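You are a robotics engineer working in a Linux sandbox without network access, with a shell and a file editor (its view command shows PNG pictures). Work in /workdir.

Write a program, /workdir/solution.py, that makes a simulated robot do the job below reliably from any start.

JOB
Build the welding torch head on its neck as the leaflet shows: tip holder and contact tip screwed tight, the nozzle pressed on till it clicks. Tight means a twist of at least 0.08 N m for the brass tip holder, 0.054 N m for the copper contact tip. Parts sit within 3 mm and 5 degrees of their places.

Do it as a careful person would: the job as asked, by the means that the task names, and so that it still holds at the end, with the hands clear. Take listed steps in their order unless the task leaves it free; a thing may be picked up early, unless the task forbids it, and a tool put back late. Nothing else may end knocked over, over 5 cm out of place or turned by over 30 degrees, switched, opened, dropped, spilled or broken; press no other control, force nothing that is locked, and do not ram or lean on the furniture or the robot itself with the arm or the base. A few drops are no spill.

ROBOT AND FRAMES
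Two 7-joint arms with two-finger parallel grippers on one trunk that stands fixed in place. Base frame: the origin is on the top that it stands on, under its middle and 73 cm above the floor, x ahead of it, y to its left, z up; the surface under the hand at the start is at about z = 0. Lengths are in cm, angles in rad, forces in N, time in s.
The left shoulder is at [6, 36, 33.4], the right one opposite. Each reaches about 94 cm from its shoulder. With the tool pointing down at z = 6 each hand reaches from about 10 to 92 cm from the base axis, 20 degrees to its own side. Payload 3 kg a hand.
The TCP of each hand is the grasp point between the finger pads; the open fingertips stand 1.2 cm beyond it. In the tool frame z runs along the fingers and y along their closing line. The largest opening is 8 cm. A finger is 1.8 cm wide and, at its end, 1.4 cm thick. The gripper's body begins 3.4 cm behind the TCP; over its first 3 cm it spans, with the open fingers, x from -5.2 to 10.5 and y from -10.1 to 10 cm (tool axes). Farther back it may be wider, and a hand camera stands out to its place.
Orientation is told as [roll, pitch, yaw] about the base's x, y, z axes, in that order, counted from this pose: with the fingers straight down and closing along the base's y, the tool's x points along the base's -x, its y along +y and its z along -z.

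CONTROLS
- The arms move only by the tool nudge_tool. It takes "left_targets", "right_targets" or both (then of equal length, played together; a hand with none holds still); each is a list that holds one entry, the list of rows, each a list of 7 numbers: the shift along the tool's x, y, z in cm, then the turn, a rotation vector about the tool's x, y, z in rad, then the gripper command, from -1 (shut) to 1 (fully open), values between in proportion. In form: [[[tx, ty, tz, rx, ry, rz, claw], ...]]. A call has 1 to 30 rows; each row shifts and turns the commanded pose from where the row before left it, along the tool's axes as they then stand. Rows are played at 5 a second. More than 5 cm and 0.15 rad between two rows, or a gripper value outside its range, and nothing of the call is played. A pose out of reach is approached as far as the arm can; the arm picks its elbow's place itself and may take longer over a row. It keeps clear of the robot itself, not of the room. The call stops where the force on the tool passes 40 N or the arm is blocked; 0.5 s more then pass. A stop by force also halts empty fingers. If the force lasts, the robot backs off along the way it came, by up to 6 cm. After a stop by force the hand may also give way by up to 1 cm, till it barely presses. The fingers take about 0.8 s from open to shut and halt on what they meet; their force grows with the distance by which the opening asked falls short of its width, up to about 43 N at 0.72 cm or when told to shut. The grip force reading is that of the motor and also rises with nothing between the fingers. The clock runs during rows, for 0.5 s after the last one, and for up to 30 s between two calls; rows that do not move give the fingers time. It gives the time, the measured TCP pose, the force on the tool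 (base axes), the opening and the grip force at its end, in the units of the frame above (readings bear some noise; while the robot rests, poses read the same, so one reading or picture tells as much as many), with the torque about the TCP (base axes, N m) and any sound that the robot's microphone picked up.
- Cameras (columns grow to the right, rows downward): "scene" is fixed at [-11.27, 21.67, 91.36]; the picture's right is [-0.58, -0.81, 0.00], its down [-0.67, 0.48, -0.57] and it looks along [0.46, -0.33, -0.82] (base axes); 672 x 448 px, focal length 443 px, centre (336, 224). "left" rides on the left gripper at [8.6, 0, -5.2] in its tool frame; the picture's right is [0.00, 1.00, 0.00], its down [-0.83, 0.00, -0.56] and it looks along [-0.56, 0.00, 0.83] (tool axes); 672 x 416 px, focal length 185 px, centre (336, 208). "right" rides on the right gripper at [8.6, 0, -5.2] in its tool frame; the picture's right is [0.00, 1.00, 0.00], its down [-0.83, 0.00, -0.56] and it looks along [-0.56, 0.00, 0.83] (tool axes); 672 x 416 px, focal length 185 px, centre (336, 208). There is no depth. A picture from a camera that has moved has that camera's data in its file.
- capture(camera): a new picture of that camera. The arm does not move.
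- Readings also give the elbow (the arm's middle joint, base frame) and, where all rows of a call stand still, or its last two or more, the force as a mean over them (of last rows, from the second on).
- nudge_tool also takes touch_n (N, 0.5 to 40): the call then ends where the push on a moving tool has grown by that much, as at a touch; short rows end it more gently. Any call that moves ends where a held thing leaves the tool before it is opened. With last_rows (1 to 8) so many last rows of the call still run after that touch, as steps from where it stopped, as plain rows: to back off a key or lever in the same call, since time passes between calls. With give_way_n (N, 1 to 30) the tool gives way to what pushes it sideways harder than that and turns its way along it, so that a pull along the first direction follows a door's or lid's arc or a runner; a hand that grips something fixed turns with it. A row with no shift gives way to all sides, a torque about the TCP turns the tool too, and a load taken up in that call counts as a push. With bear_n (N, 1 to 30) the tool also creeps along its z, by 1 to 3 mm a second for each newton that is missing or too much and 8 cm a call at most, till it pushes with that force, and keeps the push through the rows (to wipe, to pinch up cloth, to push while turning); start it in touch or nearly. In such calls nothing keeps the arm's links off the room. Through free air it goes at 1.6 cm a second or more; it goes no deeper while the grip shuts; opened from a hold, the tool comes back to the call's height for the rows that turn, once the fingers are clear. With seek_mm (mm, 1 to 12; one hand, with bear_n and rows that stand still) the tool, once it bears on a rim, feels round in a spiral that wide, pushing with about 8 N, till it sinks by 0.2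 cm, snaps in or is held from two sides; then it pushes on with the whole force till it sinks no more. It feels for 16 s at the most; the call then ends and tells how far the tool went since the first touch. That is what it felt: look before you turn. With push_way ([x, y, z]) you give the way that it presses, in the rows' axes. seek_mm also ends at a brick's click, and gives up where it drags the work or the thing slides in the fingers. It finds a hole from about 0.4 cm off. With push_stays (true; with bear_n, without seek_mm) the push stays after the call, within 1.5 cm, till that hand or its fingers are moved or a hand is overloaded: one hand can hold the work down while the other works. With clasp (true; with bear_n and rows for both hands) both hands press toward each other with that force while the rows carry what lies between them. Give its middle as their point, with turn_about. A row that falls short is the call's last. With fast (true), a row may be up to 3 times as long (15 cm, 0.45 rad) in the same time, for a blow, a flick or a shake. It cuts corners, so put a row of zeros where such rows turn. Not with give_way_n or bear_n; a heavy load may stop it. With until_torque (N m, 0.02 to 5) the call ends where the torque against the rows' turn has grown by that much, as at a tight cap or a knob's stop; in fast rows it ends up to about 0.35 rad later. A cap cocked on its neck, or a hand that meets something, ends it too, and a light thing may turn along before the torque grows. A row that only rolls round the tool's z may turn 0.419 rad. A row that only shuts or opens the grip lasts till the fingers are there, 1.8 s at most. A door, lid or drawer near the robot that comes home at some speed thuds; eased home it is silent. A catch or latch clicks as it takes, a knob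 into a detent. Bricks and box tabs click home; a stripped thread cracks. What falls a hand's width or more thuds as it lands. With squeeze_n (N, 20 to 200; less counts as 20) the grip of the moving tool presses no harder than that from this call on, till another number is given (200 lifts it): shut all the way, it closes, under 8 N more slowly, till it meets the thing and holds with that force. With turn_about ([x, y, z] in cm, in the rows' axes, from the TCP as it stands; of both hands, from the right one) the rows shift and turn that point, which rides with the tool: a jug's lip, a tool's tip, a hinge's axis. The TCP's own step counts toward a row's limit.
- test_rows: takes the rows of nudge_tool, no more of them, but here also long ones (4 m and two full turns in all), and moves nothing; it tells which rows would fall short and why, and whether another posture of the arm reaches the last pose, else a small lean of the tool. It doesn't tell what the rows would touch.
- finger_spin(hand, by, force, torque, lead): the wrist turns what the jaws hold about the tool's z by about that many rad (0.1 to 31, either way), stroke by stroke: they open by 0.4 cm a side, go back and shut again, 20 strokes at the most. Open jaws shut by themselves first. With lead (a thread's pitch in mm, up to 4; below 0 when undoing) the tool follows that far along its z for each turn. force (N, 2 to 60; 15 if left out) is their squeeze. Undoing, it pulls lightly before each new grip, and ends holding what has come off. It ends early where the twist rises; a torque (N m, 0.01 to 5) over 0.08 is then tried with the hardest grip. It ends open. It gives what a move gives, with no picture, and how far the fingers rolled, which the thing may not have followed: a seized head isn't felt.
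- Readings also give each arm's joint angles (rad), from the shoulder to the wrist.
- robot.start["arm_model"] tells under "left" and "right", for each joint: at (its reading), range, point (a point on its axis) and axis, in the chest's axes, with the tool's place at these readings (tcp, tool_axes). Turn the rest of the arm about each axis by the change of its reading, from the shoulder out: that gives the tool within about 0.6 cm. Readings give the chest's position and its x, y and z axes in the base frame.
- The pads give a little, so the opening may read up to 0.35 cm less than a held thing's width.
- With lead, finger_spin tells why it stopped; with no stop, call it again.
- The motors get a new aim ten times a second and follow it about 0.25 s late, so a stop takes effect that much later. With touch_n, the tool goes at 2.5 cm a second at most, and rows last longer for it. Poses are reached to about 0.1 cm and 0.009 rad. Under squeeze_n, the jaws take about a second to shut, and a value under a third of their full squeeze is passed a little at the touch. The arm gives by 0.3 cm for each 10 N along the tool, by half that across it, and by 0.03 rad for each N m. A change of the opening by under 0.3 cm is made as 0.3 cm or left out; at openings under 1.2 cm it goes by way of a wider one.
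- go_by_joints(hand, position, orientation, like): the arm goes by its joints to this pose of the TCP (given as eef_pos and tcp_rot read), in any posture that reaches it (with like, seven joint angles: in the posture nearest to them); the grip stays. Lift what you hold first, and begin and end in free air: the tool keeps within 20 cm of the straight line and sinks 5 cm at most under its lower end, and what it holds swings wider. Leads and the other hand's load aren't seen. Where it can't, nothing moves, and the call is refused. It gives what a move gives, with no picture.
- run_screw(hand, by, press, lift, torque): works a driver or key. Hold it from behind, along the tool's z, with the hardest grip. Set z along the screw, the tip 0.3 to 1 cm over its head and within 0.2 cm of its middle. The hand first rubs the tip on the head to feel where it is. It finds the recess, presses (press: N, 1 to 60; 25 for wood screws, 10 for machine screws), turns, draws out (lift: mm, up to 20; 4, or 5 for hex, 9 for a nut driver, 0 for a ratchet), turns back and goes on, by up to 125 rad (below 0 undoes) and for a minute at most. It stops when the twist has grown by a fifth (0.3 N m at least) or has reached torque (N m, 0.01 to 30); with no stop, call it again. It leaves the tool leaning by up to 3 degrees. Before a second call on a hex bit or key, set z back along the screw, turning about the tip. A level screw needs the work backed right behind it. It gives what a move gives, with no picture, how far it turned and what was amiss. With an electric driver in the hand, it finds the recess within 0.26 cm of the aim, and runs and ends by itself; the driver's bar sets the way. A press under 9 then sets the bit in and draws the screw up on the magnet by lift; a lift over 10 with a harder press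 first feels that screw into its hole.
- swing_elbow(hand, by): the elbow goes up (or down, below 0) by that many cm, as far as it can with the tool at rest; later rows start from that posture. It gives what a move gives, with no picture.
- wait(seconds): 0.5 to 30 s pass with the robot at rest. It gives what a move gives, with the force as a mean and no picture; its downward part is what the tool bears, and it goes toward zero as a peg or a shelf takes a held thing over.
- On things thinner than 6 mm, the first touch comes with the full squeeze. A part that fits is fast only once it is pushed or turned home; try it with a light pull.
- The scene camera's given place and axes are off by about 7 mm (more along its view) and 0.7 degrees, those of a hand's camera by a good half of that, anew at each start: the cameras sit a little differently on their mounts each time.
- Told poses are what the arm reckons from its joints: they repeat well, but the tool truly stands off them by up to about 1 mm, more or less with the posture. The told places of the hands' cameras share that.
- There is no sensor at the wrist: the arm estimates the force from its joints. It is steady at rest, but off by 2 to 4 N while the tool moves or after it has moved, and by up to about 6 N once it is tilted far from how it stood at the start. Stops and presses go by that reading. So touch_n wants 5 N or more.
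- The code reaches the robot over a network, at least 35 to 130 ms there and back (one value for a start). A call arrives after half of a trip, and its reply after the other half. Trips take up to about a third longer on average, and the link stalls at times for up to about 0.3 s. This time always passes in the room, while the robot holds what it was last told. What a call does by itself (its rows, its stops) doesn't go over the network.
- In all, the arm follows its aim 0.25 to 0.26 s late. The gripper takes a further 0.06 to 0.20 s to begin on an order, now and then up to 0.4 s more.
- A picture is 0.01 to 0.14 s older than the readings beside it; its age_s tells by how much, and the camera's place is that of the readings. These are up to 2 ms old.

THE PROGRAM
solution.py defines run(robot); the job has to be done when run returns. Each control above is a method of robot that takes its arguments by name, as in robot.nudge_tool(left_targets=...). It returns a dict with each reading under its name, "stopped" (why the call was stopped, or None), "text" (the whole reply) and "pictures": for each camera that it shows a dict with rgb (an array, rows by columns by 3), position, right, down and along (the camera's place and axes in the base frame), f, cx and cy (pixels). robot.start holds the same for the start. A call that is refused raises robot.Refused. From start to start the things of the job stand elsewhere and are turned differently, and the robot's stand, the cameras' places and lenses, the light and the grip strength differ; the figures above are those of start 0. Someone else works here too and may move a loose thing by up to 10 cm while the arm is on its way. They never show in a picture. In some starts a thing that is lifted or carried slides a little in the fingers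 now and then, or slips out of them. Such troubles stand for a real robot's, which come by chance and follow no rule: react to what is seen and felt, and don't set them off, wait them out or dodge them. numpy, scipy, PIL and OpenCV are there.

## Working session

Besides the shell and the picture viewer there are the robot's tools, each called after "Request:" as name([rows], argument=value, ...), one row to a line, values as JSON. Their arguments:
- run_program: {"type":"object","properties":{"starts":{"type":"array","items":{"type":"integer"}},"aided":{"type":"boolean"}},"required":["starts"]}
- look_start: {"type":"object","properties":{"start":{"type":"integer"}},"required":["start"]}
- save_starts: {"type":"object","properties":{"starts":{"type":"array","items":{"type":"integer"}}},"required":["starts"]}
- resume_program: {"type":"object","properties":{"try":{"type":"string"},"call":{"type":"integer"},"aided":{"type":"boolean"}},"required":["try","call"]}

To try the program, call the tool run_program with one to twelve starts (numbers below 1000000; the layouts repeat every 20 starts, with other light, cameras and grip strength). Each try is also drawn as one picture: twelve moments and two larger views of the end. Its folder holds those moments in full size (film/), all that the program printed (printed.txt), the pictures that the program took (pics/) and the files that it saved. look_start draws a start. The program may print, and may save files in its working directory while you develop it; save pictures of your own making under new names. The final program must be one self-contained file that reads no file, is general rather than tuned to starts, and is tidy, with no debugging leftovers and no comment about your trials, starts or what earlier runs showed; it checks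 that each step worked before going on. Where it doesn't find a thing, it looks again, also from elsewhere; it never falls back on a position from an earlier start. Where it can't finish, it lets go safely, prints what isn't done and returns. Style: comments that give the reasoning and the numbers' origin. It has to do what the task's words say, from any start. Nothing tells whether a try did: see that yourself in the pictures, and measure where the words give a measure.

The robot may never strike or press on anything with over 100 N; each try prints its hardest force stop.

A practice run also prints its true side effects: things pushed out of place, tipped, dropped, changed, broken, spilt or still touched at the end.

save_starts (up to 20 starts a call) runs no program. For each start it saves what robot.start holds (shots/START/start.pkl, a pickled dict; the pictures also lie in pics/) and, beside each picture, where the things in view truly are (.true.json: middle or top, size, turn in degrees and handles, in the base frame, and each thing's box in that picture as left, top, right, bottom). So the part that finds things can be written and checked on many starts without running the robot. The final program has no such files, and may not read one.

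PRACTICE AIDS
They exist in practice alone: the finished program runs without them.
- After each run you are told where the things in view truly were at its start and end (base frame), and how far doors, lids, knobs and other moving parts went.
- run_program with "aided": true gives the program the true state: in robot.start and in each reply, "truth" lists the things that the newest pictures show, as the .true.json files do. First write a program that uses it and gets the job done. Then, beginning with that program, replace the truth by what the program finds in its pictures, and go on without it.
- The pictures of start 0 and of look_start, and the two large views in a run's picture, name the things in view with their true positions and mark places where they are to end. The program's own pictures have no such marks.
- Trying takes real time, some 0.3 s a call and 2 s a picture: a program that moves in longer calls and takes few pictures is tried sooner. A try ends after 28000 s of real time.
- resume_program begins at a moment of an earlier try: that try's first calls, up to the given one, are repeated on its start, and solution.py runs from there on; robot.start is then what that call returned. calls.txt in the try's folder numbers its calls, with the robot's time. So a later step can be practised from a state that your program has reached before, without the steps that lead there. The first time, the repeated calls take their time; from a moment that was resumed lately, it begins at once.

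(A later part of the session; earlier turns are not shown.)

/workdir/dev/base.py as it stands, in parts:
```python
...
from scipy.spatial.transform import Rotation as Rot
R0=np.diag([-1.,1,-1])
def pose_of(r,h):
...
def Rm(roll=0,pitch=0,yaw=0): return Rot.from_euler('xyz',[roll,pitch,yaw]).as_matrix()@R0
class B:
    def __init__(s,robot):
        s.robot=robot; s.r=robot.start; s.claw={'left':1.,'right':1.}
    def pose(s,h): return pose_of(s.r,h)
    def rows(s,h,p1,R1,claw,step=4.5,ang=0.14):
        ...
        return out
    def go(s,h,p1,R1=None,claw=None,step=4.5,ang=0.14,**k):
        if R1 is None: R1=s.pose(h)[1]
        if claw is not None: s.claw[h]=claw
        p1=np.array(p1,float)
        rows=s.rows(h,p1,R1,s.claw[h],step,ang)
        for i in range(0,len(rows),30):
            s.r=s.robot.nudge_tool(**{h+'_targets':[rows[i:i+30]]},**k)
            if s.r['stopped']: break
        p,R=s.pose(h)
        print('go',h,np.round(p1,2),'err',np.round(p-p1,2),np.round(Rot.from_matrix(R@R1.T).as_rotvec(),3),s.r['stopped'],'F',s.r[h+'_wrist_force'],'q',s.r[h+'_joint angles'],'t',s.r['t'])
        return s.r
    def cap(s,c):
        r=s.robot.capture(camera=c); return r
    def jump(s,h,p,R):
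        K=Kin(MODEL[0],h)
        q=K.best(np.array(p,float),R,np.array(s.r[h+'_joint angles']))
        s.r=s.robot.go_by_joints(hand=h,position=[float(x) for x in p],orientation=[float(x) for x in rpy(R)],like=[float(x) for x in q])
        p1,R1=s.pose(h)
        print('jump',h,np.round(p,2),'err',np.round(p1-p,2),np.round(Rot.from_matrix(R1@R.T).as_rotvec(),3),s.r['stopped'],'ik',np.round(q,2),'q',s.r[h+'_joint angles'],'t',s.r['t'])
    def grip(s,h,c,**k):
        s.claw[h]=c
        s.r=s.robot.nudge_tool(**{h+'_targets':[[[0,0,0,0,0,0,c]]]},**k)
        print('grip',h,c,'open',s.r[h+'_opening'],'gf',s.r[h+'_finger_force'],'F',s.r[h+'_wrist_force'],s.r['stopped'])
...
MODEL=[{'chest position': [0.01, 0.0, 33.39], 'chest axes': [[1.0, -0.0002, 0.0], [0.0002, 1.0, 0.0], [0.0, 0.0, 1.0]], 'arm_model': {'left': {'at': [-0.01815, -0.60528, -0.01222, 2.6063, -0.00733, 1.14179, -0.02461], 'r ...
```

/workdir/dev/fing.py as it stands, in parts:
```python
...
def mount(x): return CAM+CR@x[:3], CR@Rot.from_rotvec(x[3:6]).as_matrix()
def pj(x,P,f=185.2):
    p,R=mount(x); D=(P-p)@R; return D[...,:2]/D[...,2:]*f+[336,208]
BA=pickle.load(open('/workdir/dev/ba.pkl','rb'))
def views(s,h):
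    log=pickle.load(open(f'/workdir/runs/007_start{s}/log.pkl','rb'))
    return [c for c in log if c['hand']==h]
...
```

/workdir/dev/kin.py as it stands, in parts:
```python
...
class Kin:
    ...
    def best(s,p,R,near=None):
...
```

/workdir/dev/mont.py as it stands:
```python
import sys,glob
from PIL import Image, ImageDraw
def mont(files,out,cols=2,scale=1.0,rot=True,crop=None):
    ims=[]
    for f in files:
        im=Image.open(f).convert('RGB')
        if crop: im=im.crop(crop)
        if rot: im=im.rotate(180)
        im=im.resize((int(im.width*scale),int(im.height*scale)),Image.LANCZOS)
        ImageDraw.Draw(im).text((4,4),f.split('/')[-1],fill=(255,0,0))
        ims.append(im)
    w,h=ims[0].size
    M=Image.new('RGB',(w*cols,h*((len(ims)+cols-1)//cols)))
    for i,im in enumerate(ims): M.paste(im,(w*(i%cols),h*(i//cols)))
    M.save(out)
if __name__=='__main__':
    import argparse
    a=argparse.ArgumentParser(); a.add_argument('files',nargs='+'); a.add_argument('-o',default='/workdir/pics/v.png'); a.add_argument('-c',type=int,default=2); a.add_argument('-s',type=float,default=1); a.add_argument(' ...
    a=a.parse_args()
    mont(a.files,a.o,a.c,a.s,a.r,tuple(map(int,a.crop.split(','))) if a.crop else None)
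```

View /workdir/pics/v.png

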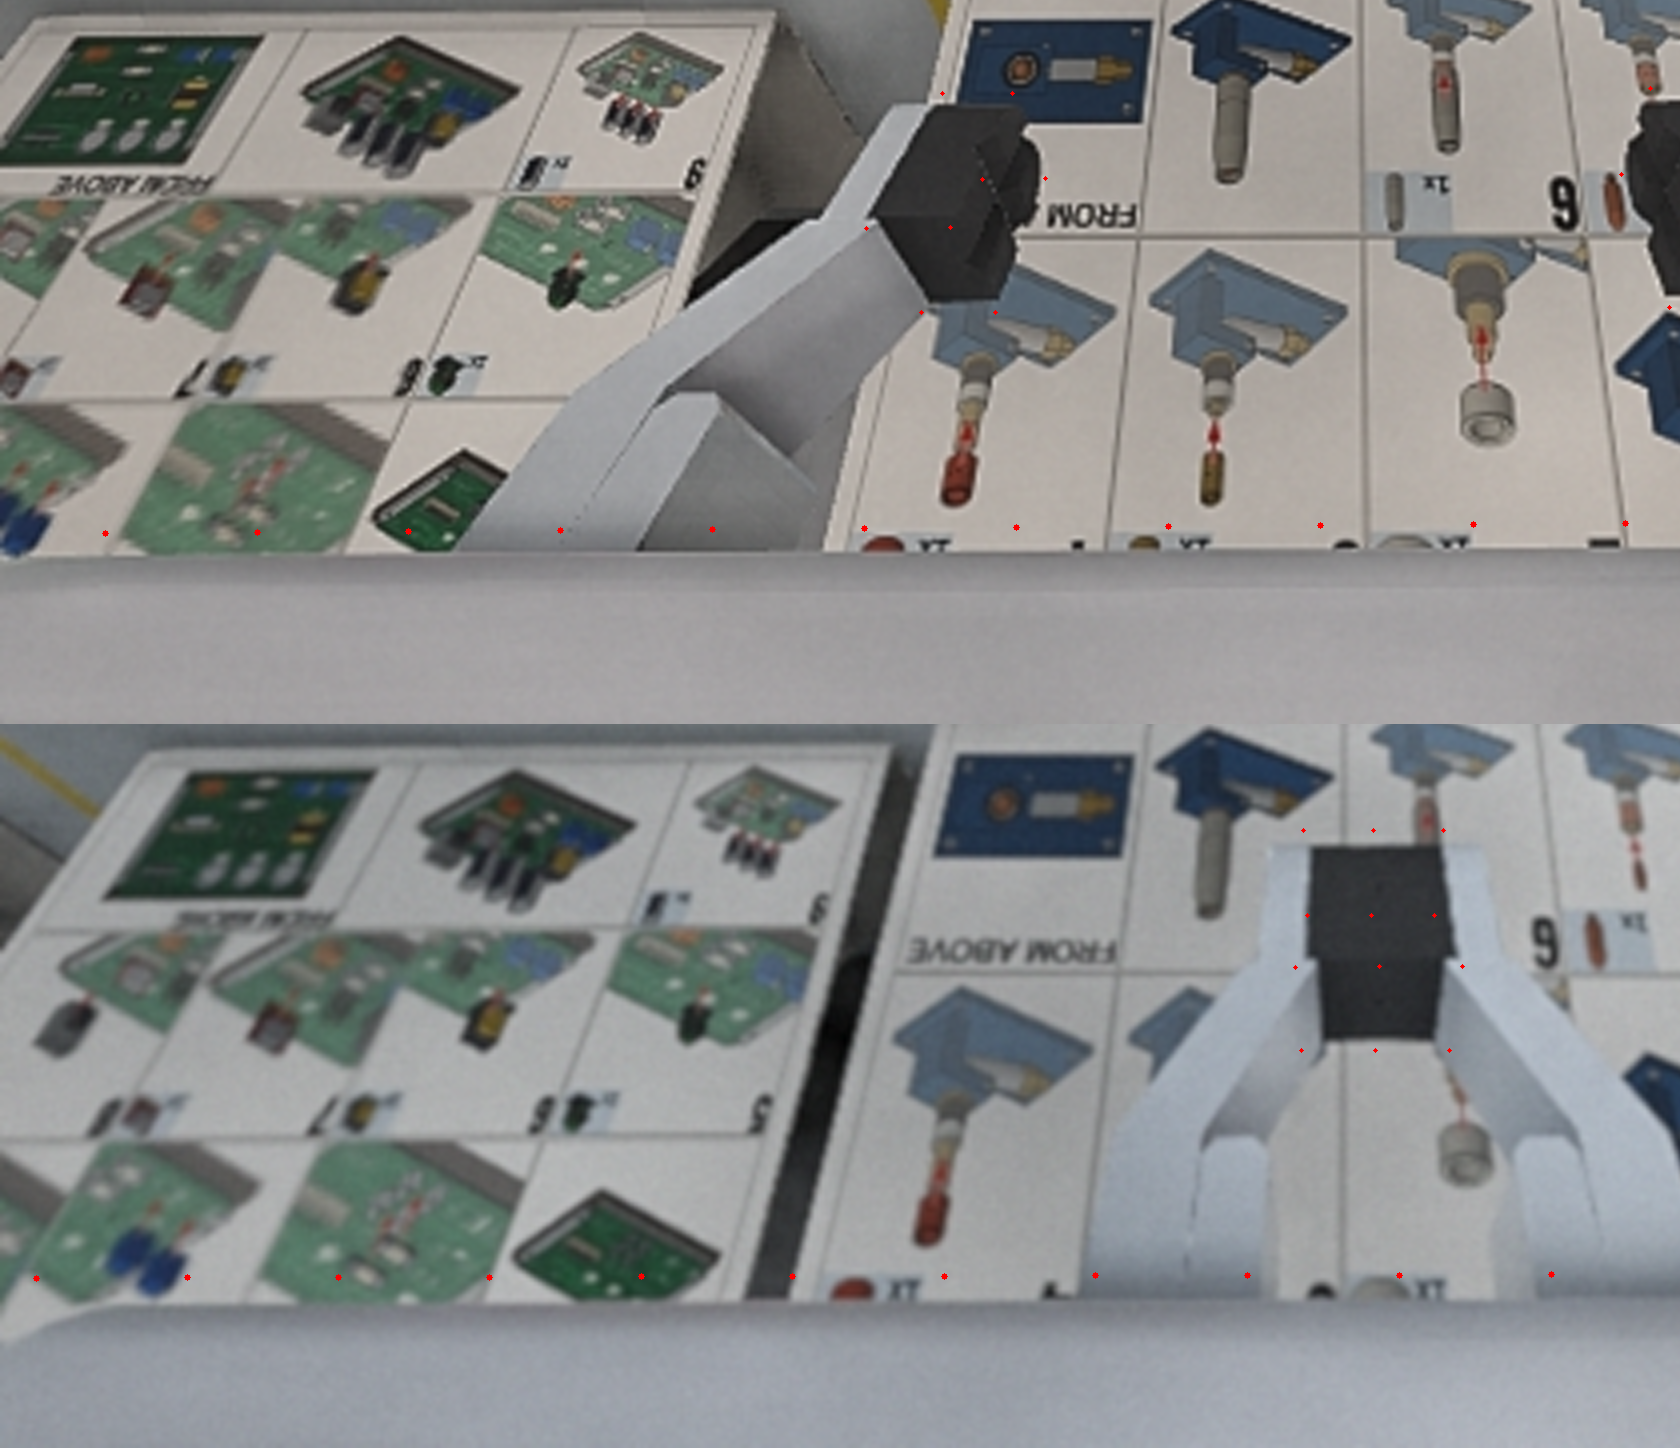

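```bash
cd /workdir; cat > dev/fing2.py <<'EOF'
from fing import *
def model(G,g):
    xa,za,xb,zb,yc0,yc1,yd0,yd1,xe,ze=G[:10]
    segs=[]
    for sg in (1,-1):
        m=np.array([1,sg,1]); o=np.array([0,sg*g,0]); inside=np.array([0,.3,.3])*m+o
        for k,(A,Bq,n) in enumerate([((xa,.1,za),(xa,.7,za),5),((xb,.05,zb),(xb,.6,zb),5),((xa,yc1,za),(xa,yc0,zb),12),((xa,yd0,zb),(xb,yd1,zb),8)]):
            A=np.array(A)*m+o;Bq=np.array(Bq)*m+o
            for t in np.linspace(.15,.85,n): segs.append((A+(Bq-A)*t,Bq-A,inside,1,k))
    for y in np.linspace(-7.5,7.5,30): segs.append((np.array([xe,y,ze]),np.array([0,1.,0]),np.array([xe,y,ze-1]),0,4))
    return [np.array(v) for v in zip(*segs)]
def geo(x,M):
    P,T,I,pol,k=M; u=pj(x,P); t=pj(x,P+0.01*T)-u; t/=np.linalg.norm(t,axis=1)[:,None]; n=np.c_[-t[:,1],t[:,0]]
    n*=np.sign(np.sum(n*(u-pj(x,I)),1))[:,None]; return u,n,t
def search(gray,u,n,t,pol,R):
    s=np.arange(-R-2,R+2.01,.25); pr=0
    for w in (-1,0,1):
        q=u[:,None]+s[None,:,None]*n[:,None]+w*t[:,None]-.5
        pr=pr+map_coordinates(gray,[q[...,1],q[...,0]],order=1,mode='nearest')/3
    d=gaussian_filter1d(pr,3,axis=1,order=1)*4; d=np.where(pol[:,None]>0,d,np.abs(d)); d[:,:8]=0; d[:,-8:]=0
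    i=d.argmax(1); r=np.arange(len(u)); a,b,c=d[r,i-1],d[r,i],d[r,i+1]
    off=s[i]+.25*.5*(a-c)/np.minimum(a-2*b+c,-1e-6)
    return u+off[:,None]*n,(b>4)&(a>0)&(c>0)
D={k:views(*k) for k in BA}
for V in D.values():
    for c in V: c['gray']=c['rgb'].astype(np.float32).mean(2)
G=np.array([.8,1.05,-.8,-.5,.8,.75,.75,.7,2,-3.6,0]); G0=G.copy()
for R in (5,3,2):
    obs=[]
    for k,V in D.items():
        for c in (V[1],V[2],V[-1],V[-2]):
            M=model(G,round(c['open'])/2); u,n,t=geo(BA[k],M); e,ok=search(c['gray'],u,n,t,M[3],R); obs.append((k,round(c['open'])/2,e,n,ok))
    def res(G):
        Ms={g:model(G,g) for g in (0,2,4)}
        return np.concatenate([(np.sum((pj(BA[k],Ms[g][0])-e)*n,1))[ok] for k,g,e,n,ok in obs]+[(G-G0)*1.0])
    G=least_squares(res,G,loss='cauchy',f_scale=.3).x; print(G,np.median(np.abs(res(G))))
pickle.dump(G,open('/workdir/dev/G.pkl','wb'))
for k,V in D.items():
    x=BA[k].copy(); use=[V[1],V[2],V[-1]]
    for R in (3,2):
        obs=[]
        for c in use:
            M=model(G,round(c['open'])/2); u,n,t=geo(x,M); e,ok=search(c['gray'],u,n,t,M[3],R); obs.append((M,e,n,ok))
        f=lambda x:np.concatenate([(np.sum((pj(x[:6],M[0])-e)*n,1)+x[6]*M[3])[ok] for M,e,n,ok in obs]+[x[:3]/.25*.3,x[3:6]/.005*.3])
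        xx=least_squares(f,np.r_[x,0],loss='cauchy',f_scale=.3,x_scale=[1,1,1,.1,.1,.1,10]).x; x=xx[:6]
    p,Rr=mount(x); p2,R2=mount(BA[k]); d=Rr@R2.T@(-p2)+p
    print(k,'dp',x[:3]-BA[k][:3],'drot',np.degrees(x[3:]-BA[k][3:]),'at tcp',d,'bias',round(xx[6],2),round(np.median(np.abs(f(xx))),3))
EOF
cd dev; python3 fing2.py
```

```text
[ 1.056  0.842 -0.558 -0.651  0.811  0.802  0.68   0.669  1.668 -3.448  0.   ] 0.43114991449881446
[ 1.057  0.843 -0.568 -0.648  0.81   0.802  0.681  0.671  1.641 -3.439  0.   ] 0.4191111412633406
[ 1.057  0.844 -0.567 -0.649  0.81   0.802  0.681  0.671  1.678 -3.448  0.   ] 0.38672546774350414
(10, 'left') dp [-0.021  0.015  0.013] drot [ 0.026 -0.011 -0.02 ] at tcp [-0.017 -0.021  0.006] bias -0.12 0.149
(10, 'right') dp [-0.01   0.012  0.015] drot [ 0.035 -0.051  0.061] at tcp [-0.016 -0.023  0.011] bias 0.01 0.147
(16, 'left') dp [0.015 0.022 0.006] drot [ 0.002 -0.1   -0.035] at tcp [-0.021  0.002 -0.007] bias 0.08 0.164
(16, 'right') dp [ 0.026 -0.022  0.058] drot [ 0.069 -0.182  0.084] at tcp [-0.008 -0.009  0.07 ] bias -0.1 0.149
(3, 'left') dp [0.01  0.018 0.013] drot [ 0.039 -0.061  0.097] at tcp [-0.02  -0.007  0.007] bias -0.01 0.172
(3, 'right') dp [-0.039  0.054 -0.039] drot [ 0.065  0.124 -0.04 ] at tcp [-0.018 -0.017 -0.053] bias -0.34 0.174
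(11, 'left') dp [ 0.02  -0.013  0.012] drot [-0.113 -0.066  0.157] at tcp [-0.006 -0.002  0.   ] bias -0.27 0.159
(11, 'right') dp [ 0.015 -0.006  0.012] drot [-0.001  0.013 -0.019] at tcp [-0.002  0.018  0.013] bias 0.02 0.113
(18, 'left') dp [ 0.053 -0.081  0.021] drot [-0.041 -0.241  0.147] at tcp [0.053 0.005 0.056] bias -0.17 0.112
(18, 'right') dp [-0.015 -0.002 -0.02 ] drot [ 0.043 -0.005  0.042] at tcp [ 0.017 -0.019 -0.009] bias -0.24 0.128
```

```bash
cd /workdir/dev; cat > /tmp/t.py <<'EOF'
import sys; sys.path.insert(0,'/workdir/dev')
src=open('/workdir/dev/fing2.py').read().split('pickle.dump')[0]
exec(src)
Ms={g:model(G,g) for g in (0,2,4)}
for k in list(D)[:10]:
  line=''
  for kk,g,e,n,ok in [o for o in obs if o[0]==k][:3]:
    M=Ms[g]; r=np.sum((pj(BA[k],M[0])-e)*n,1); side=np.sign(M[0][:,1]+1e-9)
    line+=f' | g{g:.0f} '+' '.join('%5.2f'%np.median(r[(M[4]==s)&(side==sd)&ok]) if ((M[4]==s)&(side==sd)&ok).any() else '  nan' for s in (0,1,2,4) for sd in (1,-1))
  print(k[0],k[1][0],line)
EOF
python3 /tmp/t.py
```

```text
[ 1.056  0.842 -0.558 -0.651  0.811  0.802  0.68   0.669  1.668 -3.448  0.   ] 0.43114991449881446
[ 1.057  0.843 -0.568 -0.648  0.81   0.802  0.681  0.671  1.641 -3.439  0.   ] 0.4191111412633406
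[ 1.057  0.844 -0.567 -0.649  0.81   0.802  0.681  0.671  1.678 -3.448  0.   ] 0.38672546774350414
10 l  | g0  0.24 -0.26  0.08  0.17 -0.22  0.64  0.18 -0.09 | g2  0.21 -0.07  0.21  0.19 -1.37 -0.59  0.09 -0.09 | g4 -0.05 -0.27 -0.22 -0.08 -0.45  0.37  0.02 -0.06
10 r  | g0 -0.15  0.00 -0.08 -0.05 -0.39  0.57  0.29  0.35 | g2 -0.33  0.10  0.13 -0.31 -1.68 -0.71  0.26  0.27 | g4 -0.29 -0.17 -0.20 -0.37 -0.60  0.33  0.15  0.32
16 l  | g0 -0.25 -0.61  0.15  0.17 -0.01 -0.19 -0.13 -0.77 | g2 -0.35  0.02  0.04  0.50 -1.32 -1.36 -0.16 -1.00 | g4 -0.72 -0.68  0.27 -1.62 -0.24 -0.29 -0.28 -0.89
16 r  | g0  0.96  1.15 -1.53 -1.34 -0.02  0.35  0.16 -0.49 | g2  0.93   nan -1.33 -1.38 -1.17 -0.80 -0.40 -0.48 | g4  0.95  1.30 -1.26   nan -0.17  0.33 -0.96 -1.28
3 l  | g0 -0.30  0.04  0.02 -0.16  0.04  0.29 -0.07  0.11 | g2 -0.35 -0.17  0.10 -0.01 -1.22 -1.07 -0.15  0.11 | g4 -0.67 -0.22  0.09 -0.45 -0.36  0.05 -0.17  0.08
3 r  | g0 -0.84 -0.94  1.61  1.77  0.03  0.82  0.52   nan | g2 -0.97 -0.92  1.56  1.52 -1.23 -0.39  1.64  1.28 | g4 -1.16 -0.98  1.66 -0.38 -0.01  0.50  0.48  0.65
11 l  | g0  0.02  0.04  0.30  0.26  0.38  0.35 -0.07  0.33 | g2  0.16  0.12  0.52  0.24 -0.71 -0.65 -0.10  0.24 | g4 -0.22  0.53  0.52   nan  0.25  0.42 -0.23  0.30
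11 r  | g0  0.25  0.40 -0.22 -0.22  0.44 -0.41  0.66  0.50 | g2  0.11  0.18 -0.35 -0.29 -0.82 -1.65  0.69  0.46 | g4  0.14  0.07 -0.49   nan  0.35 -0.40  0.62  0.66
18 l  | g0  1.83  1.70 -1.47 -1.59  0.52  0.20   nan -0.19 | g2  1.78  1.82 -1.47 -1.24 -0.42 -0.48 -1.50 -0.29 | g4  1.54   nan -1.63   nan  0.77  0.96  0.89   nan
18 r  | g0  0.22  0.27  0.23  0.22 -0.08  0.76 -0.38 -0.29 | g2  0.24  0.30  0.40 -0.06 -1.08 -0.34 -0.44 -0.24 | g4  0.26  0.37  0.41 -0.73  0.16  0.88 -0.42 -0.28
```

```bash
cd /workdir/dev; python3 - <<'EOF'
s=open('fing2.py').read()
s=s.replace("    segs=[]\n","    segs=[]\n    if g==0: g=G[10]\n")
s=s.replace("G=np.array([.8,1.05,-.8,-.5,.8,.75,.75,.7,2,-3.6,0])","G=np.array([.83,1.0,-.83,-.48,.95,.95,.82,.82,1.9,-3.55,-.13])")
open('fing2.py','w').write(s)
EOF
python3 fing2.py; python3 /tmp/t.py | tail -10
```

```text
[ 0.879  0.984 -0.766 -0.546  0.918  0.908  0.787  0.775  1.651 -3.444 -0.098] 0.38264873952124195
[ 0.878  0.984 -0.767 -0.547  0.919  0.907  0.785  0.776  1.639 -3.439 -0.098] 0.3574140533796097
[ 0.879  0.984 -0.766 -0.547  0.919  0.907  0.784  0.776  1.677 -3.448 -0.098] 0.3367143942483635
(10, 'left') dp [-0.024 -0.017  0.012] drot [-0.164  0.    -0.033] at tcp [-0.008 -0.021 -0.005] bias -0.02 0.095
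(10, 'right') dp [-0.012  0.004  0.017] drot [-0.021 -0.049  0.062] at tcp [-0.015 -0.024  0.009] bias 0.1 0.115
(16, 'left') dp [0.019 0.014 0.014] drot [-0.09  -0.096 -0.035] at tcp [-0.028  0.006 -0.01 ] bias 0.2 0.114
(16, 'right') dp [ 0.024 -0.031  0.06 ] drot [ 0.004 -0.167  0.072] at tcp [-0.008 -0.008  0.067] bias 0.01 0.106
(3, 'left') dp [0.002 0.013 0.011] drot [ 0.019 -0.053  0.091] at tcp [-0.016 -0.013  0.005] bias 0.09 0.098
(3, 'right') dp [-0.034  0.057 -0.041] drot [ 0.096  0.112 -0.026] at tcp [-0.017 -0.015 -0.052] bias -0.22 0.104
(11, 'left') dp [ 0.021 -0.024  0.007] drot [-0.146 -0.046  0.139] at tcp [ 0.003  0.003 -0.003] bias -0.17 0.099
(11, 'right') dp [ 0.016 -0.002  0.019] drot [-0.019  0.016 -0.022] at tcp [-0.01   0.02   0.014] bias 0.13 0.114
(18, 'left') dp [ 0.054 -0.098  0.026] drot [-0.173 -0.222  0.131] at tcp [0.051 0.01  0.051] bias -0.08 0.095
(18, 'right') dp [-0.023  0.002 -0.017] drot [ 0.048 -0.007  0.041] at tcp [ 0.012 -0.027 -0.008] bias -0.13 0.116
10 l  | g0  0.15 -0.35  0.14  0.21 -0.39  0.43  0.18 -0.09 | g2  0.15 -0.20  0.31  0.27 -0.54  0.19  0.09 -0.09 | g4 -0.13 -0.36 -0.17 -0.03 -0.48  0.32  0.03 -0.02
10 r  | g0 -0.17 -0.03 -0.14 -0.11 -0.62  0.37  0.29  0.35 | g2 -0.34  0.07  0.12 -0.35 -0.87  0.10  0.26  0.27 | g4 -0.30 -0.12 -0.24 -0.24 -0.75  0.20  0.15  0.31
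16 l  | g0 -0.29 -0.70  0.30  0.19 -0.14 -0.52 -0.13 -0.77 | g2 -0.47 -0.30  0.08  0.48 -0.46 -0.72 -0.16 -1.00 | g4 -0.94 -0.71  0.35 -1.66 -0.41 -0.63 -0.28 -0.89
16 r  | g0  0.96  1.09 -1.40 -1.34 -0.20  0.11  0.16 -1.03 | g2  0.88   nan -1.36 -1.40 -0.38 -0.02 -0.40 -0.48 | g4  0.89  1.24 -1.26   nan -0.30  0.15 -0.95 -1.34
3 l  | g0 -0.09  0.07 -0.21 -0.24 -0.29  0.21 -0.06  0.12 | g2 -0.32 -0.15  0.03 -0.09 -0.55 -0.12 -0.15  0.11 | g4 -0.60 -0.17 -0.01 -0.07 -0.55  0.07 -0.17  0.08
3 r  | g0 -0.80 -0.94  1.45  1.57 -0.12  0.50  0.52   nan | g2 -0.93 -0.83  1.26  1.49 -0.30  0.31  1.63  1.28 | g4 -1.05 -0.84  1.71 -0.25 -0.10  0.26  0.48  0.65
11 l  | g0  0.22  0.17  0.30  0.35  0.28  0.04 -0.07  0.33 | g2  0.28  0.17  0.43  0.11  0.26  0.09 -0.09  0.24 | g4 -0.18  0.56  0.51   nan  0.25  0.25 -0.23  0.30
11 r  | g0  0.15  0.30 -0.16 -0.14  0.24 -0.71  0.66  0.51 | g2  0.02  0.15 -0.31 -0.32 -0.01 -0.91  0.68  0.46 | g4  0.05  0.01 -0.51   nan  0.14 -0.70  0.62  0.66
18 l  | g0  1.68  1.59 -1.32 -1.43  0.42 -0.12   nan -0.18 | g2  1.65  1.67 -1.32 -1.09  0.44  0.21 -1.53 -1.00 | g4  1.40  1.80 -1.61   nan  0.68  0.70  0.87  1.93
18 r  | g0  0.20  0.27  0.34  0.18 -0.49  0.69 -0.38 -0.29 | g2  0.23  0.24  0.40 -0.15 -0.48  0.60 -0.44 -0.24 | g4  0.26  0.33  0.34 -0.87 -0.20  0.84 -0.42 -0.28
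```

```bash
cd /workdir; python3 - <<'EOF'
s=open('dev/base.py').read()
s=s.replace("print(","log(")
s=s.replace("R0=np.diag","def log(*a):\n    with open('log.txt','a') as f: print(*a,file=f)\nR0=np.diag",1)
s=s.replace("        rows=s.rows(h,p1,R1,s.claw[h],step,ang)\n","        rows=s.rows(h,p1,R1,s.claw[h],step,ang)+[[0,0,0,0,0,0,float(s.claw[h])]]*still\n").replace("step=4.5,ang=0.14,**k)","step=4.5,ang=0.14,still=3,**k)")
s=s.replace("""        r=s.robot.capture(camera=c); return r""","""        r=s.robot.capture(camera=c); v=dict(r['pictures'][c]); v['hand']=c; v['truth']=r.get('truth'); v['tag']=tag
        if c!='scene': v['tool']=s.pose(c); v['open']=s.r[c+'_opening']; v['q']=s.r[c+'_joint angles']
        s.views.append(v); return r
    def save(s): pickle.dump(s.views,open('log.pkl','wb'))
    def park(s,h):
        sg=1 if h=='left' else -1
        p,R=s.pose(h); s.go(h,[p[0],p[1],max(p[2],34)],R,still=0); s.go(h,[36,sg*58,40],Rm(yaw=0.3*sg),still=0)""").replace("def cap(s,c)","def cap(s,c,tag=None)").replace("s.robot=robot;","s.robot=robot; s.views=[];")
open('dev/base.py','w').write(s)
EOF
cat > dev/e5.py <<'EOF'
def run(robot):
    b=B(robot)
    b.park('left'); h='right'
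    b.go(h,[45,-16,36],Rm()); b.go(h,[24,-3,20],Rm())
    b.cap(h,'cal'); b.grip(h,0); b.cap(h,'cal'); b.grip(h,-0.7); b.cap(h,'cal'); b.grip(h,1)
    N=np.array([32,-3,0.])
    for yaw in (0,0.8,1.6,2.4,-0.8):
        b.jump(h,N+[0,0,16],Rm(yaw=yaw)); b.go(h,N+[0,0,11]); b.cap(h,'neck'); b.go(h,N+[0,0,16])
    b.jump(h,N+[0,0,20],Rm(yaw=0.6))
    for yaw in (0.6,):
        d=np.array([np.cos(yaw),np.sin(yaw),0])
        b.go(h,N+d*2+[0,0,16],Rm(pitch=-0.7,yaw=yaw)); b.go(h,N+d*2+[0,0,10.5]); b.cap(h,'neckside'); b.go(h,N+d*4.5+[0,0,10.5]); b.cap(h,'neckside'); b.go(h,N+d*2+[0,0,20])
    for name,c,yaws in [('tip',(16.5,19.8,0),(0.35,1.5)),('ring',(15.1,6.8,0),(1.3,)),('diff',(25.4,4.5,0),(2.2,))]:
        for yaw in yaws:
            d=np.array([np.cos(yaw),np.sin(yaw),0]); c=np.array(c,float)
            b.jump(h,c+d*4+[0,0,16],Rm(yaw=yaw)); b.go(h,c+d*7.5+[0,0,3.6],Rm(pitch=-0.25,yaw=yaw)); b.cap(h,name)
            b.go(h,c+d*4.5+[0,0,3.9]); b.cap(h,name)
            b.go(h,c+d*4+[0,0,16],Rm(yaw=yaw))
    b.park(h); h='left'
    b.go(h,[24,3,22],Rm())
    b.cap(h,'cal'); b.grip(h,0); b.cap(h,'cal'); b.grip(h,-0.7); b.cap(h,'cal'); b.grip(h,1)
    c=np.array([32.3,-17.7,0])
    for yaw,off in ((-0.2,6),(-1.2,0)):
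        d=np.array([np.cos(yaw),np.sin(yaw),0])
        b.jump(h,c+d*off+[0,0,18],Rm(yaw=yaw)); b.go(h,c+d*off+[0,0,6.5]); b.cap(h,'nozzle'); b.go(h,c+d*off+[0,0,18])
    b.save()
EOF
cat dev/kin.py dev/base.py dev/e5.py > solution.py
```

```text
(no output)
```

Request:
run_program(starts=[1], aided=true)

```text
start 1: the program crashed; ended at 65 s after 44 calls; force stops 0; side effects: none; picture: runs/008_start1/film.png
truly, at the start (base frame, cm): insulator ring middle [15.1, 6.8, 0.6], turned -6.0 degrees; gas diffuser middle [25.4, 4.5, 1.1], turned -72.0 degrees; brass tip holder middle [37.4, -1.3, 0.7], turned 62.0 degrees; copper contact tip middle [16.5, 19.8, 0.5], turned 110.0 degrees; gas nozzle middle [32.3, -17.7, 1.2], turned -12.0 degrees; torch head leaflet middle [54.0, -2.3, 13.3], turned -90.0 degrees; striped capacitor middle [37.0, -31.5, 3.5], turned -90.0 degrees; board relay middle [37.5, -37.9, 2.1], turned 0.0 degrees; striped capacitor middle [30.0, -31.5, 3.5], turned 0.0 degrees; pink parts pad middle [30.0, -34.5, 0.6], turned -90.0 degrees; board relay middle [30.5, -37.9, 2.1], turned 0.0 degrees; striped capacitor middle [23.0, -31.5, 3.5], turned 180.0 degrees; power board leaflet middle [57.4, -55.0, 13.3], turned -90.0 degrees
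truly, at the end (base frame, cm): insulator ring middle [15.1, 6.8, 0.6], turned -6.0 degrees; gas diffuser middle [25.4, 4.5, 1.1], turned -72.0 degrees; brass tip holder middle [37.4, -1.3, 0.7], turned 62.0 degrees; copper contact tip middle [16.5, 19.8, 0.5], turned 110.0 degrees; gas nozzle middle [32.3, -17.7, 1.2], turned -12.0 degrees; contact tip rack middle [21.0, -9.5, 0.6], turned -90.0 degrees; torch head leaflet middle [54.0, -2.3, 13.3], turned -90.0 degrees
Traceback (most recent call last):
  File "solution.py", line 119, in run
    b.jump(h,c+d*4+[0,0,16],Rm(yaw=yaw)); b.go(h,c+d*7.5+[0,0,3.6],Rm(pitch=-0.25,yaw=yaw)); b.cap(h,name)
    ~~~~~~^^^^^^^^^^^^^^^^^^^^^^^^^^^^^^
  File "solution.py", line 90, in jump
    s.r=s.robot.go_by_joints(hand=h,position=[float(x) for x in p],orientation=[float(x) for x in rpy(R)],like=[float(x) for x in q])
        ~~~~~~~~~~~~~~~~~~~~^^^^^^^^^^^^^^^^^^^^^^^^^^^^^^^^^^^^^^^^^^^^^^^^^^^^^^^^^^^^^^^^^^^^^^^^^^^^^^^^^^^^^^^^^^^^^^^^^^^^^^^^^
Refused: it found no way there; nothing moved
```

```bash
cd /workdir; cut -c1-230 runs/008_start1/log.txt | tail -22; python3 - <<'EOF'
import sys; sys.path.insert(0,'dev')
from base import *; from kin import *
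np.set_printoptions(precision=2,suppress=True)
K=Kin(MODEL[0],'right')
for yaw in (0.35,1.5):
    d=np.array([np.cos(yaw),np.sin(yaw),0]); print(K.best(np.array([16.5,19.8,16])+4*d,Rm(yaw=yaw)))
EOF
python3 dev/mont.py runs/008_start1/film/1[01]*.png
```

```text
go right [32. -3. 16.] err [-0.02  0.03  0.03] [0. 0. 0.] None F [-0.7, 1.3, -0.6] q [0.775, -0.059, 0.133, 2.66, 0.014, 0.541, 0.892] t 17.4
jump right [32. -3. 16.] err [-0.01 -0.03  0.02] [-0.     0.003  0.001] None ik [ 0.87 -0.06  0.04  2.66  0.    0.54  0.1 ] q [0.796, -0.059, 0.11, 2.66, 0.016, 0.541, 0.091] t 19.4
go right [32. -3. 11.] err [ 0.01  0.01 -0.04] [-0.     0.    -0.002] None F [0.2, -0.2, 1.7] q [0.787, 0.093, 0.112, 2.663, -0.024, 0.387, 0.12] t 21.1
go right [32. -3. 16.] err [-0.02  0.    0.  ] [0. 0. 0.] None F [-1.3, 1.4, 0.6] q [0.784, -0.058, 0.122, 2.66, 0.016, 0.541, 0.093] t 22.9
jump right [32. -3. 16.] err [ 0.01 -0.03 -0.03] [-0.002  0.004  0.002] None ik [ 0.9  -0.06  0.    2.66  0.    0.54 -0.7 ] q [0.803, -0.056, 0.101, 2.658, 0.012, 0.543, -0.709] t 24.8
go right [32. -3. 11.] err [0.01 0.03 0.03] [ 0.    -0.002 -0.001] None F [1.2, 0.4, 0.8] q [0.796, 0.091, 0.103, 2.662, -0.023, 0.394, -0.681] t 26.5
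go right [32. -3. 16.] err [ 0.    0.04 -0.01] [0. 0. 0.] None F [-0.3, 1.0, -1.5] q [0.791, -0.056, 0.115, 2.658, 0.014, 0.543, -0.707] t 28.2
jump right [32. -3. 16.] err [ 0.02  0.03 -0.04] [-0.004  0.001  0.003] None ik [ 0.93 -0.06 -0.03  2.66 -0.    0.54 -1.49] q [0.812, -0.056, 0.094, 2.658, 0.005, 0.543, -1.503] t 30.2
go right [32. -3. 11.] err [-0.03  0.    0.06] [ 0.     0.    -0.001] None F [0.3, 0.0, 1.4] q [0.805, 0.089, 0.096, 2.663, -0.028, 0.394, -1.477] t 31.9
go right [32. -3. 16.] err [ 0.   -0.08  0.01] [-0.    -0.    -0.002] None F [-0.6, 0.6, -0.5] q [0.798, -0.058, 0.106, 2.66, 0.007, 0.545, -1.503] t 33.7
jump right [32. -3. 16.] err [-0.02 -0.03 -0.03] [-0.003 -0.003  0.001] None ik [ 0.77 -0.06  0.14  2.66  0.02  0.54  1.69] q [0.628, -0.059, 0.281, 2.66, 0.024, 0.539, 1.688] t 38.9
go right [32. -3. 11.] err [0.03 0.02 0.02] [ 0.007  0.004 -0.001] None F [-1.0, 0.5, 1.4] q [0.616, 0.094, 0.274, 2.663, -0.059, 0.387, 1.744] t 40.6
go right [32. -3. 16.] err [-0.03 -0.01  0.04] [-0.001  0.001  0.   ] None F [-0.5, 0.0, -1.2] q [0.614, -0.061, 0.295, 2.662, 0.04, 0.539, 1.672] t 42.4
jump right [32. -3. 20.] err [-0.03  0.01  0.03] [ 0.003 -0.004 -0.   ] None ik [ 0.81 -0.16  0.1   2.64  0.03  0.66  0.28] q [0.792, -0.164, 0.115, 2.642, 0.028, 0.658, 0.283] t 45.2
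go right [33.65 -1.87 16.  ] err [ 0.04 -0.05 -0.07] [-0.007  0.002  0.   ] None F [0.9, -0.6, 0.1] q [-0.454, -0.892, 1.758, 2.658, 2.197, 0.367, -1.147] t 49.5
go right [33.65 -1.87 10.5 ] err [-0.05  0.02  0.01] [0.001 0.001 0.001] None F [0.2, -0.3, 0.7] q [-0.7, -0.784, 1.965, 2.553, 2.576, 0.286, -1.588] t 51.8
go right [35.71 -0.46 10.5 ] err [ 0.06 -0.04  0.  ] [0. 0. 0.] None F [1.1, -0.8, -0.4] q [-0.787, -0.799, 1.997, 2.491, 2.52, 0.293, -1.564] t 53.4
go right [33.65 -1.87 20.  ] err [-0.04  0.    0.02] [0. 0. 0.] None F [0.2, 0.3, -1.0] q [-0.422, -0.45, 1.618, 2.571, 2.328, 0.01, -1.597] t 55.3
jump right [20.26 21.17 16.  ] err [-0.01 -0.04  0.  ] [-0.003  0.002  0.004] None ik [ 1.59  0.37 -0.27  2.07  0.14  0.72  0.88] q [1.588, 0.365, -0.267, 2.068, 0.145, 0.728, 0.874] t 59.6
go right [23.55 22.37  3.6 ] err [ 0.03 -0.    0.03] [ 0.002  0.002 -0.007] None F [-0.9, 0.1, 0.6] q [1.667, 0.677, -0.353, 2.061, 0.01, 0.307, 1.047] t 61.4
go right [20.73 21.34  3.9 ] err [ 0.19  0.13 -0.06] [-0.     0.001 -0.   ] None F [1.3, 0.4, 0.1] q [1.752, 0.651, -0.391, 2.117, 0.044, 0.295, 1.066] t 63.0
go right [20.26 21.17 16.  ] err [0.01 0.04 0.03] [-0.001 -0.008  0.001] None F [-0.8, 0.1, -1.2] q [1.597, 0.367, -0.276, 2.068, 0.138, 0.723, 0.885] t 65.0
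[ 1.59  0.37 -0.27  2.07  0.14  0.72  0.88]
[ 1.49  0.4  -0.1   2.    0.06  0.75 -0.14]
```

View /workdir/pics/v.png

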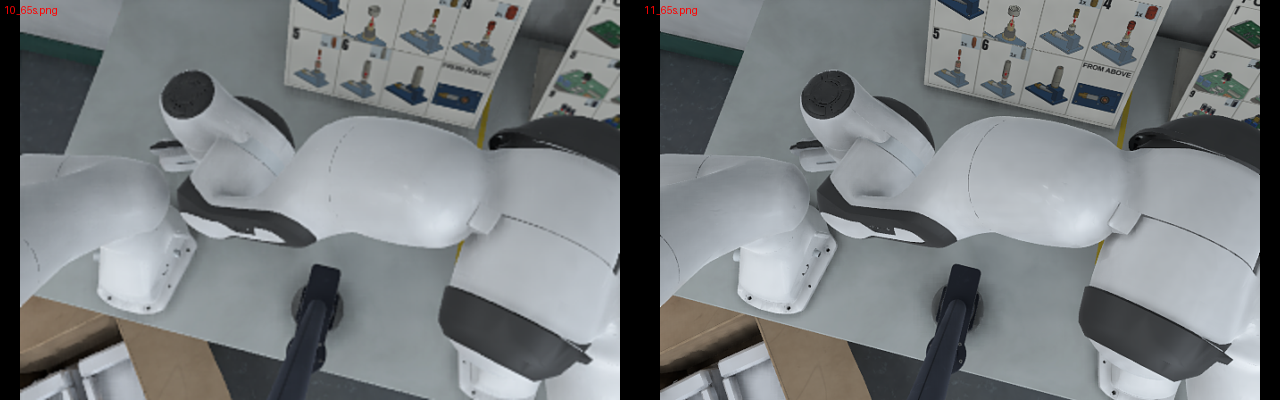

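```bash
cd /workdir; python3 - <<'EOF'
s=open('dev/e5.py').read()
s=s.replace("(0.35,1.5)","(0.35,)").replace("def run(robot):\n    b=B(robot)\n","def run(robot):\n    b=B(robot)\n    try: job(robot,b)\n    finally: b.save()\ndef job(robot,b):\n")
s=s.replace("b.go(h,c+d*4.5+[0,0,3.9]); b.cap(h,name)","b.go(h,c+d*4.5+[0,0,3.9]); b.cap(h,name); b.go(h,c+d*6+[1,-4,3.9]); b.cap(h,name)")
open('dev/e5.py','w').write(s)
EOF
cat dev/kin.py dev/base.py dev/e5.py > solution.py
```

```text
(no output)
```

Request:
run_program(starts=[1], aided=true)

```text
start 1: the program ran to its end; ended at 112 s after 78 calls; force stops 0; side effects: none; picture: runs/009_start1/film.png
truly, at the start (base frame, cm): insulator ring middle [15.1, 6.8, 0.6], turned -6.0 degrees; gas diffuser middle [25.4, 4.5, 1.1], turned -72.0 degrees; brass tip holder middle [37.4, -1.3, 0.7], turned 62.0 degrees; copper contact tip middle [16.5, 19.8, 0.5], turned 110.0 degrees; gas nozzle middle [32.3, -17.7, 1.2], turned -12.0 degrees; torch head leaflet middle [54.0, -2.3, 13.3], turned -90.0 degrees; striped capacitor middle [37.0, -31.5, 3.5], turned -90.0 degrees; board relay middle [37.5, -37.9, 2.1], turned 0.0 degrees; striped capacitor middle [30.0, -31.5, 3.5], turned 0.0 degrees; pink parts pad middle [30.0, -34.5, 0.6], turned -90.0 degrees; board relay middle [30.5, -37.9, 2.1], turned 0.0 degrees; striped capacitor middle [23.0, -31.5, 3.5], turned 180.0 degrees; power board leaflet middle [57.4, -55.0, 13.3], turned -90.0 degrees
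truly, at the end (base frame, cm): insulator ring middle [15.1, 6.8, 0.6], turned -6.0 degrees; gas diffuser middle [25.4, 4.5, 1.1], turned -72.0 degrees; brass tip holder middle [37.4, -1.3, 0.7], turned 62.0 degrees; copper contact tip middle [16.5, 19.8, 0.5], turned 110.0 degrees; gas nozzle middle [32.3, -17.7, 1.2], turned -12.0 degrees; striped capacitor middle [30.0, -31.5, 3.5], turned 0.0 degrees; striped capacitor middle [37.0, -31.5, 3.5], turned -90.0 degrees; striped capacitor middle [23.0, -31.5, 3.5], turned 180.0 degrees; contact tip rack middle [21.0, -9.5, 0.6], turned -90.0 degrees; pink parts pad middle [30.0, -34.5, 0.6], turned -90.0 degrees; board relay middle [30.5, -37.9, 2.1], turned 0.0 degrees; board relay middle [37.5, -37.9, 2.1], turned 0.0 degrees; ring choke middle [23.0, -37.9, 2.6], turned 0.0 degrees; torch head leaflet middle [54.0, -2.3, 13.3], turned -90.0 degrees; power board leaflet middle [57.4, -55.0, 13.3], turned -90.0 degrees; grey parts pad middle [30.0, -75.5, 1.1], turned -90.0 degrees
```

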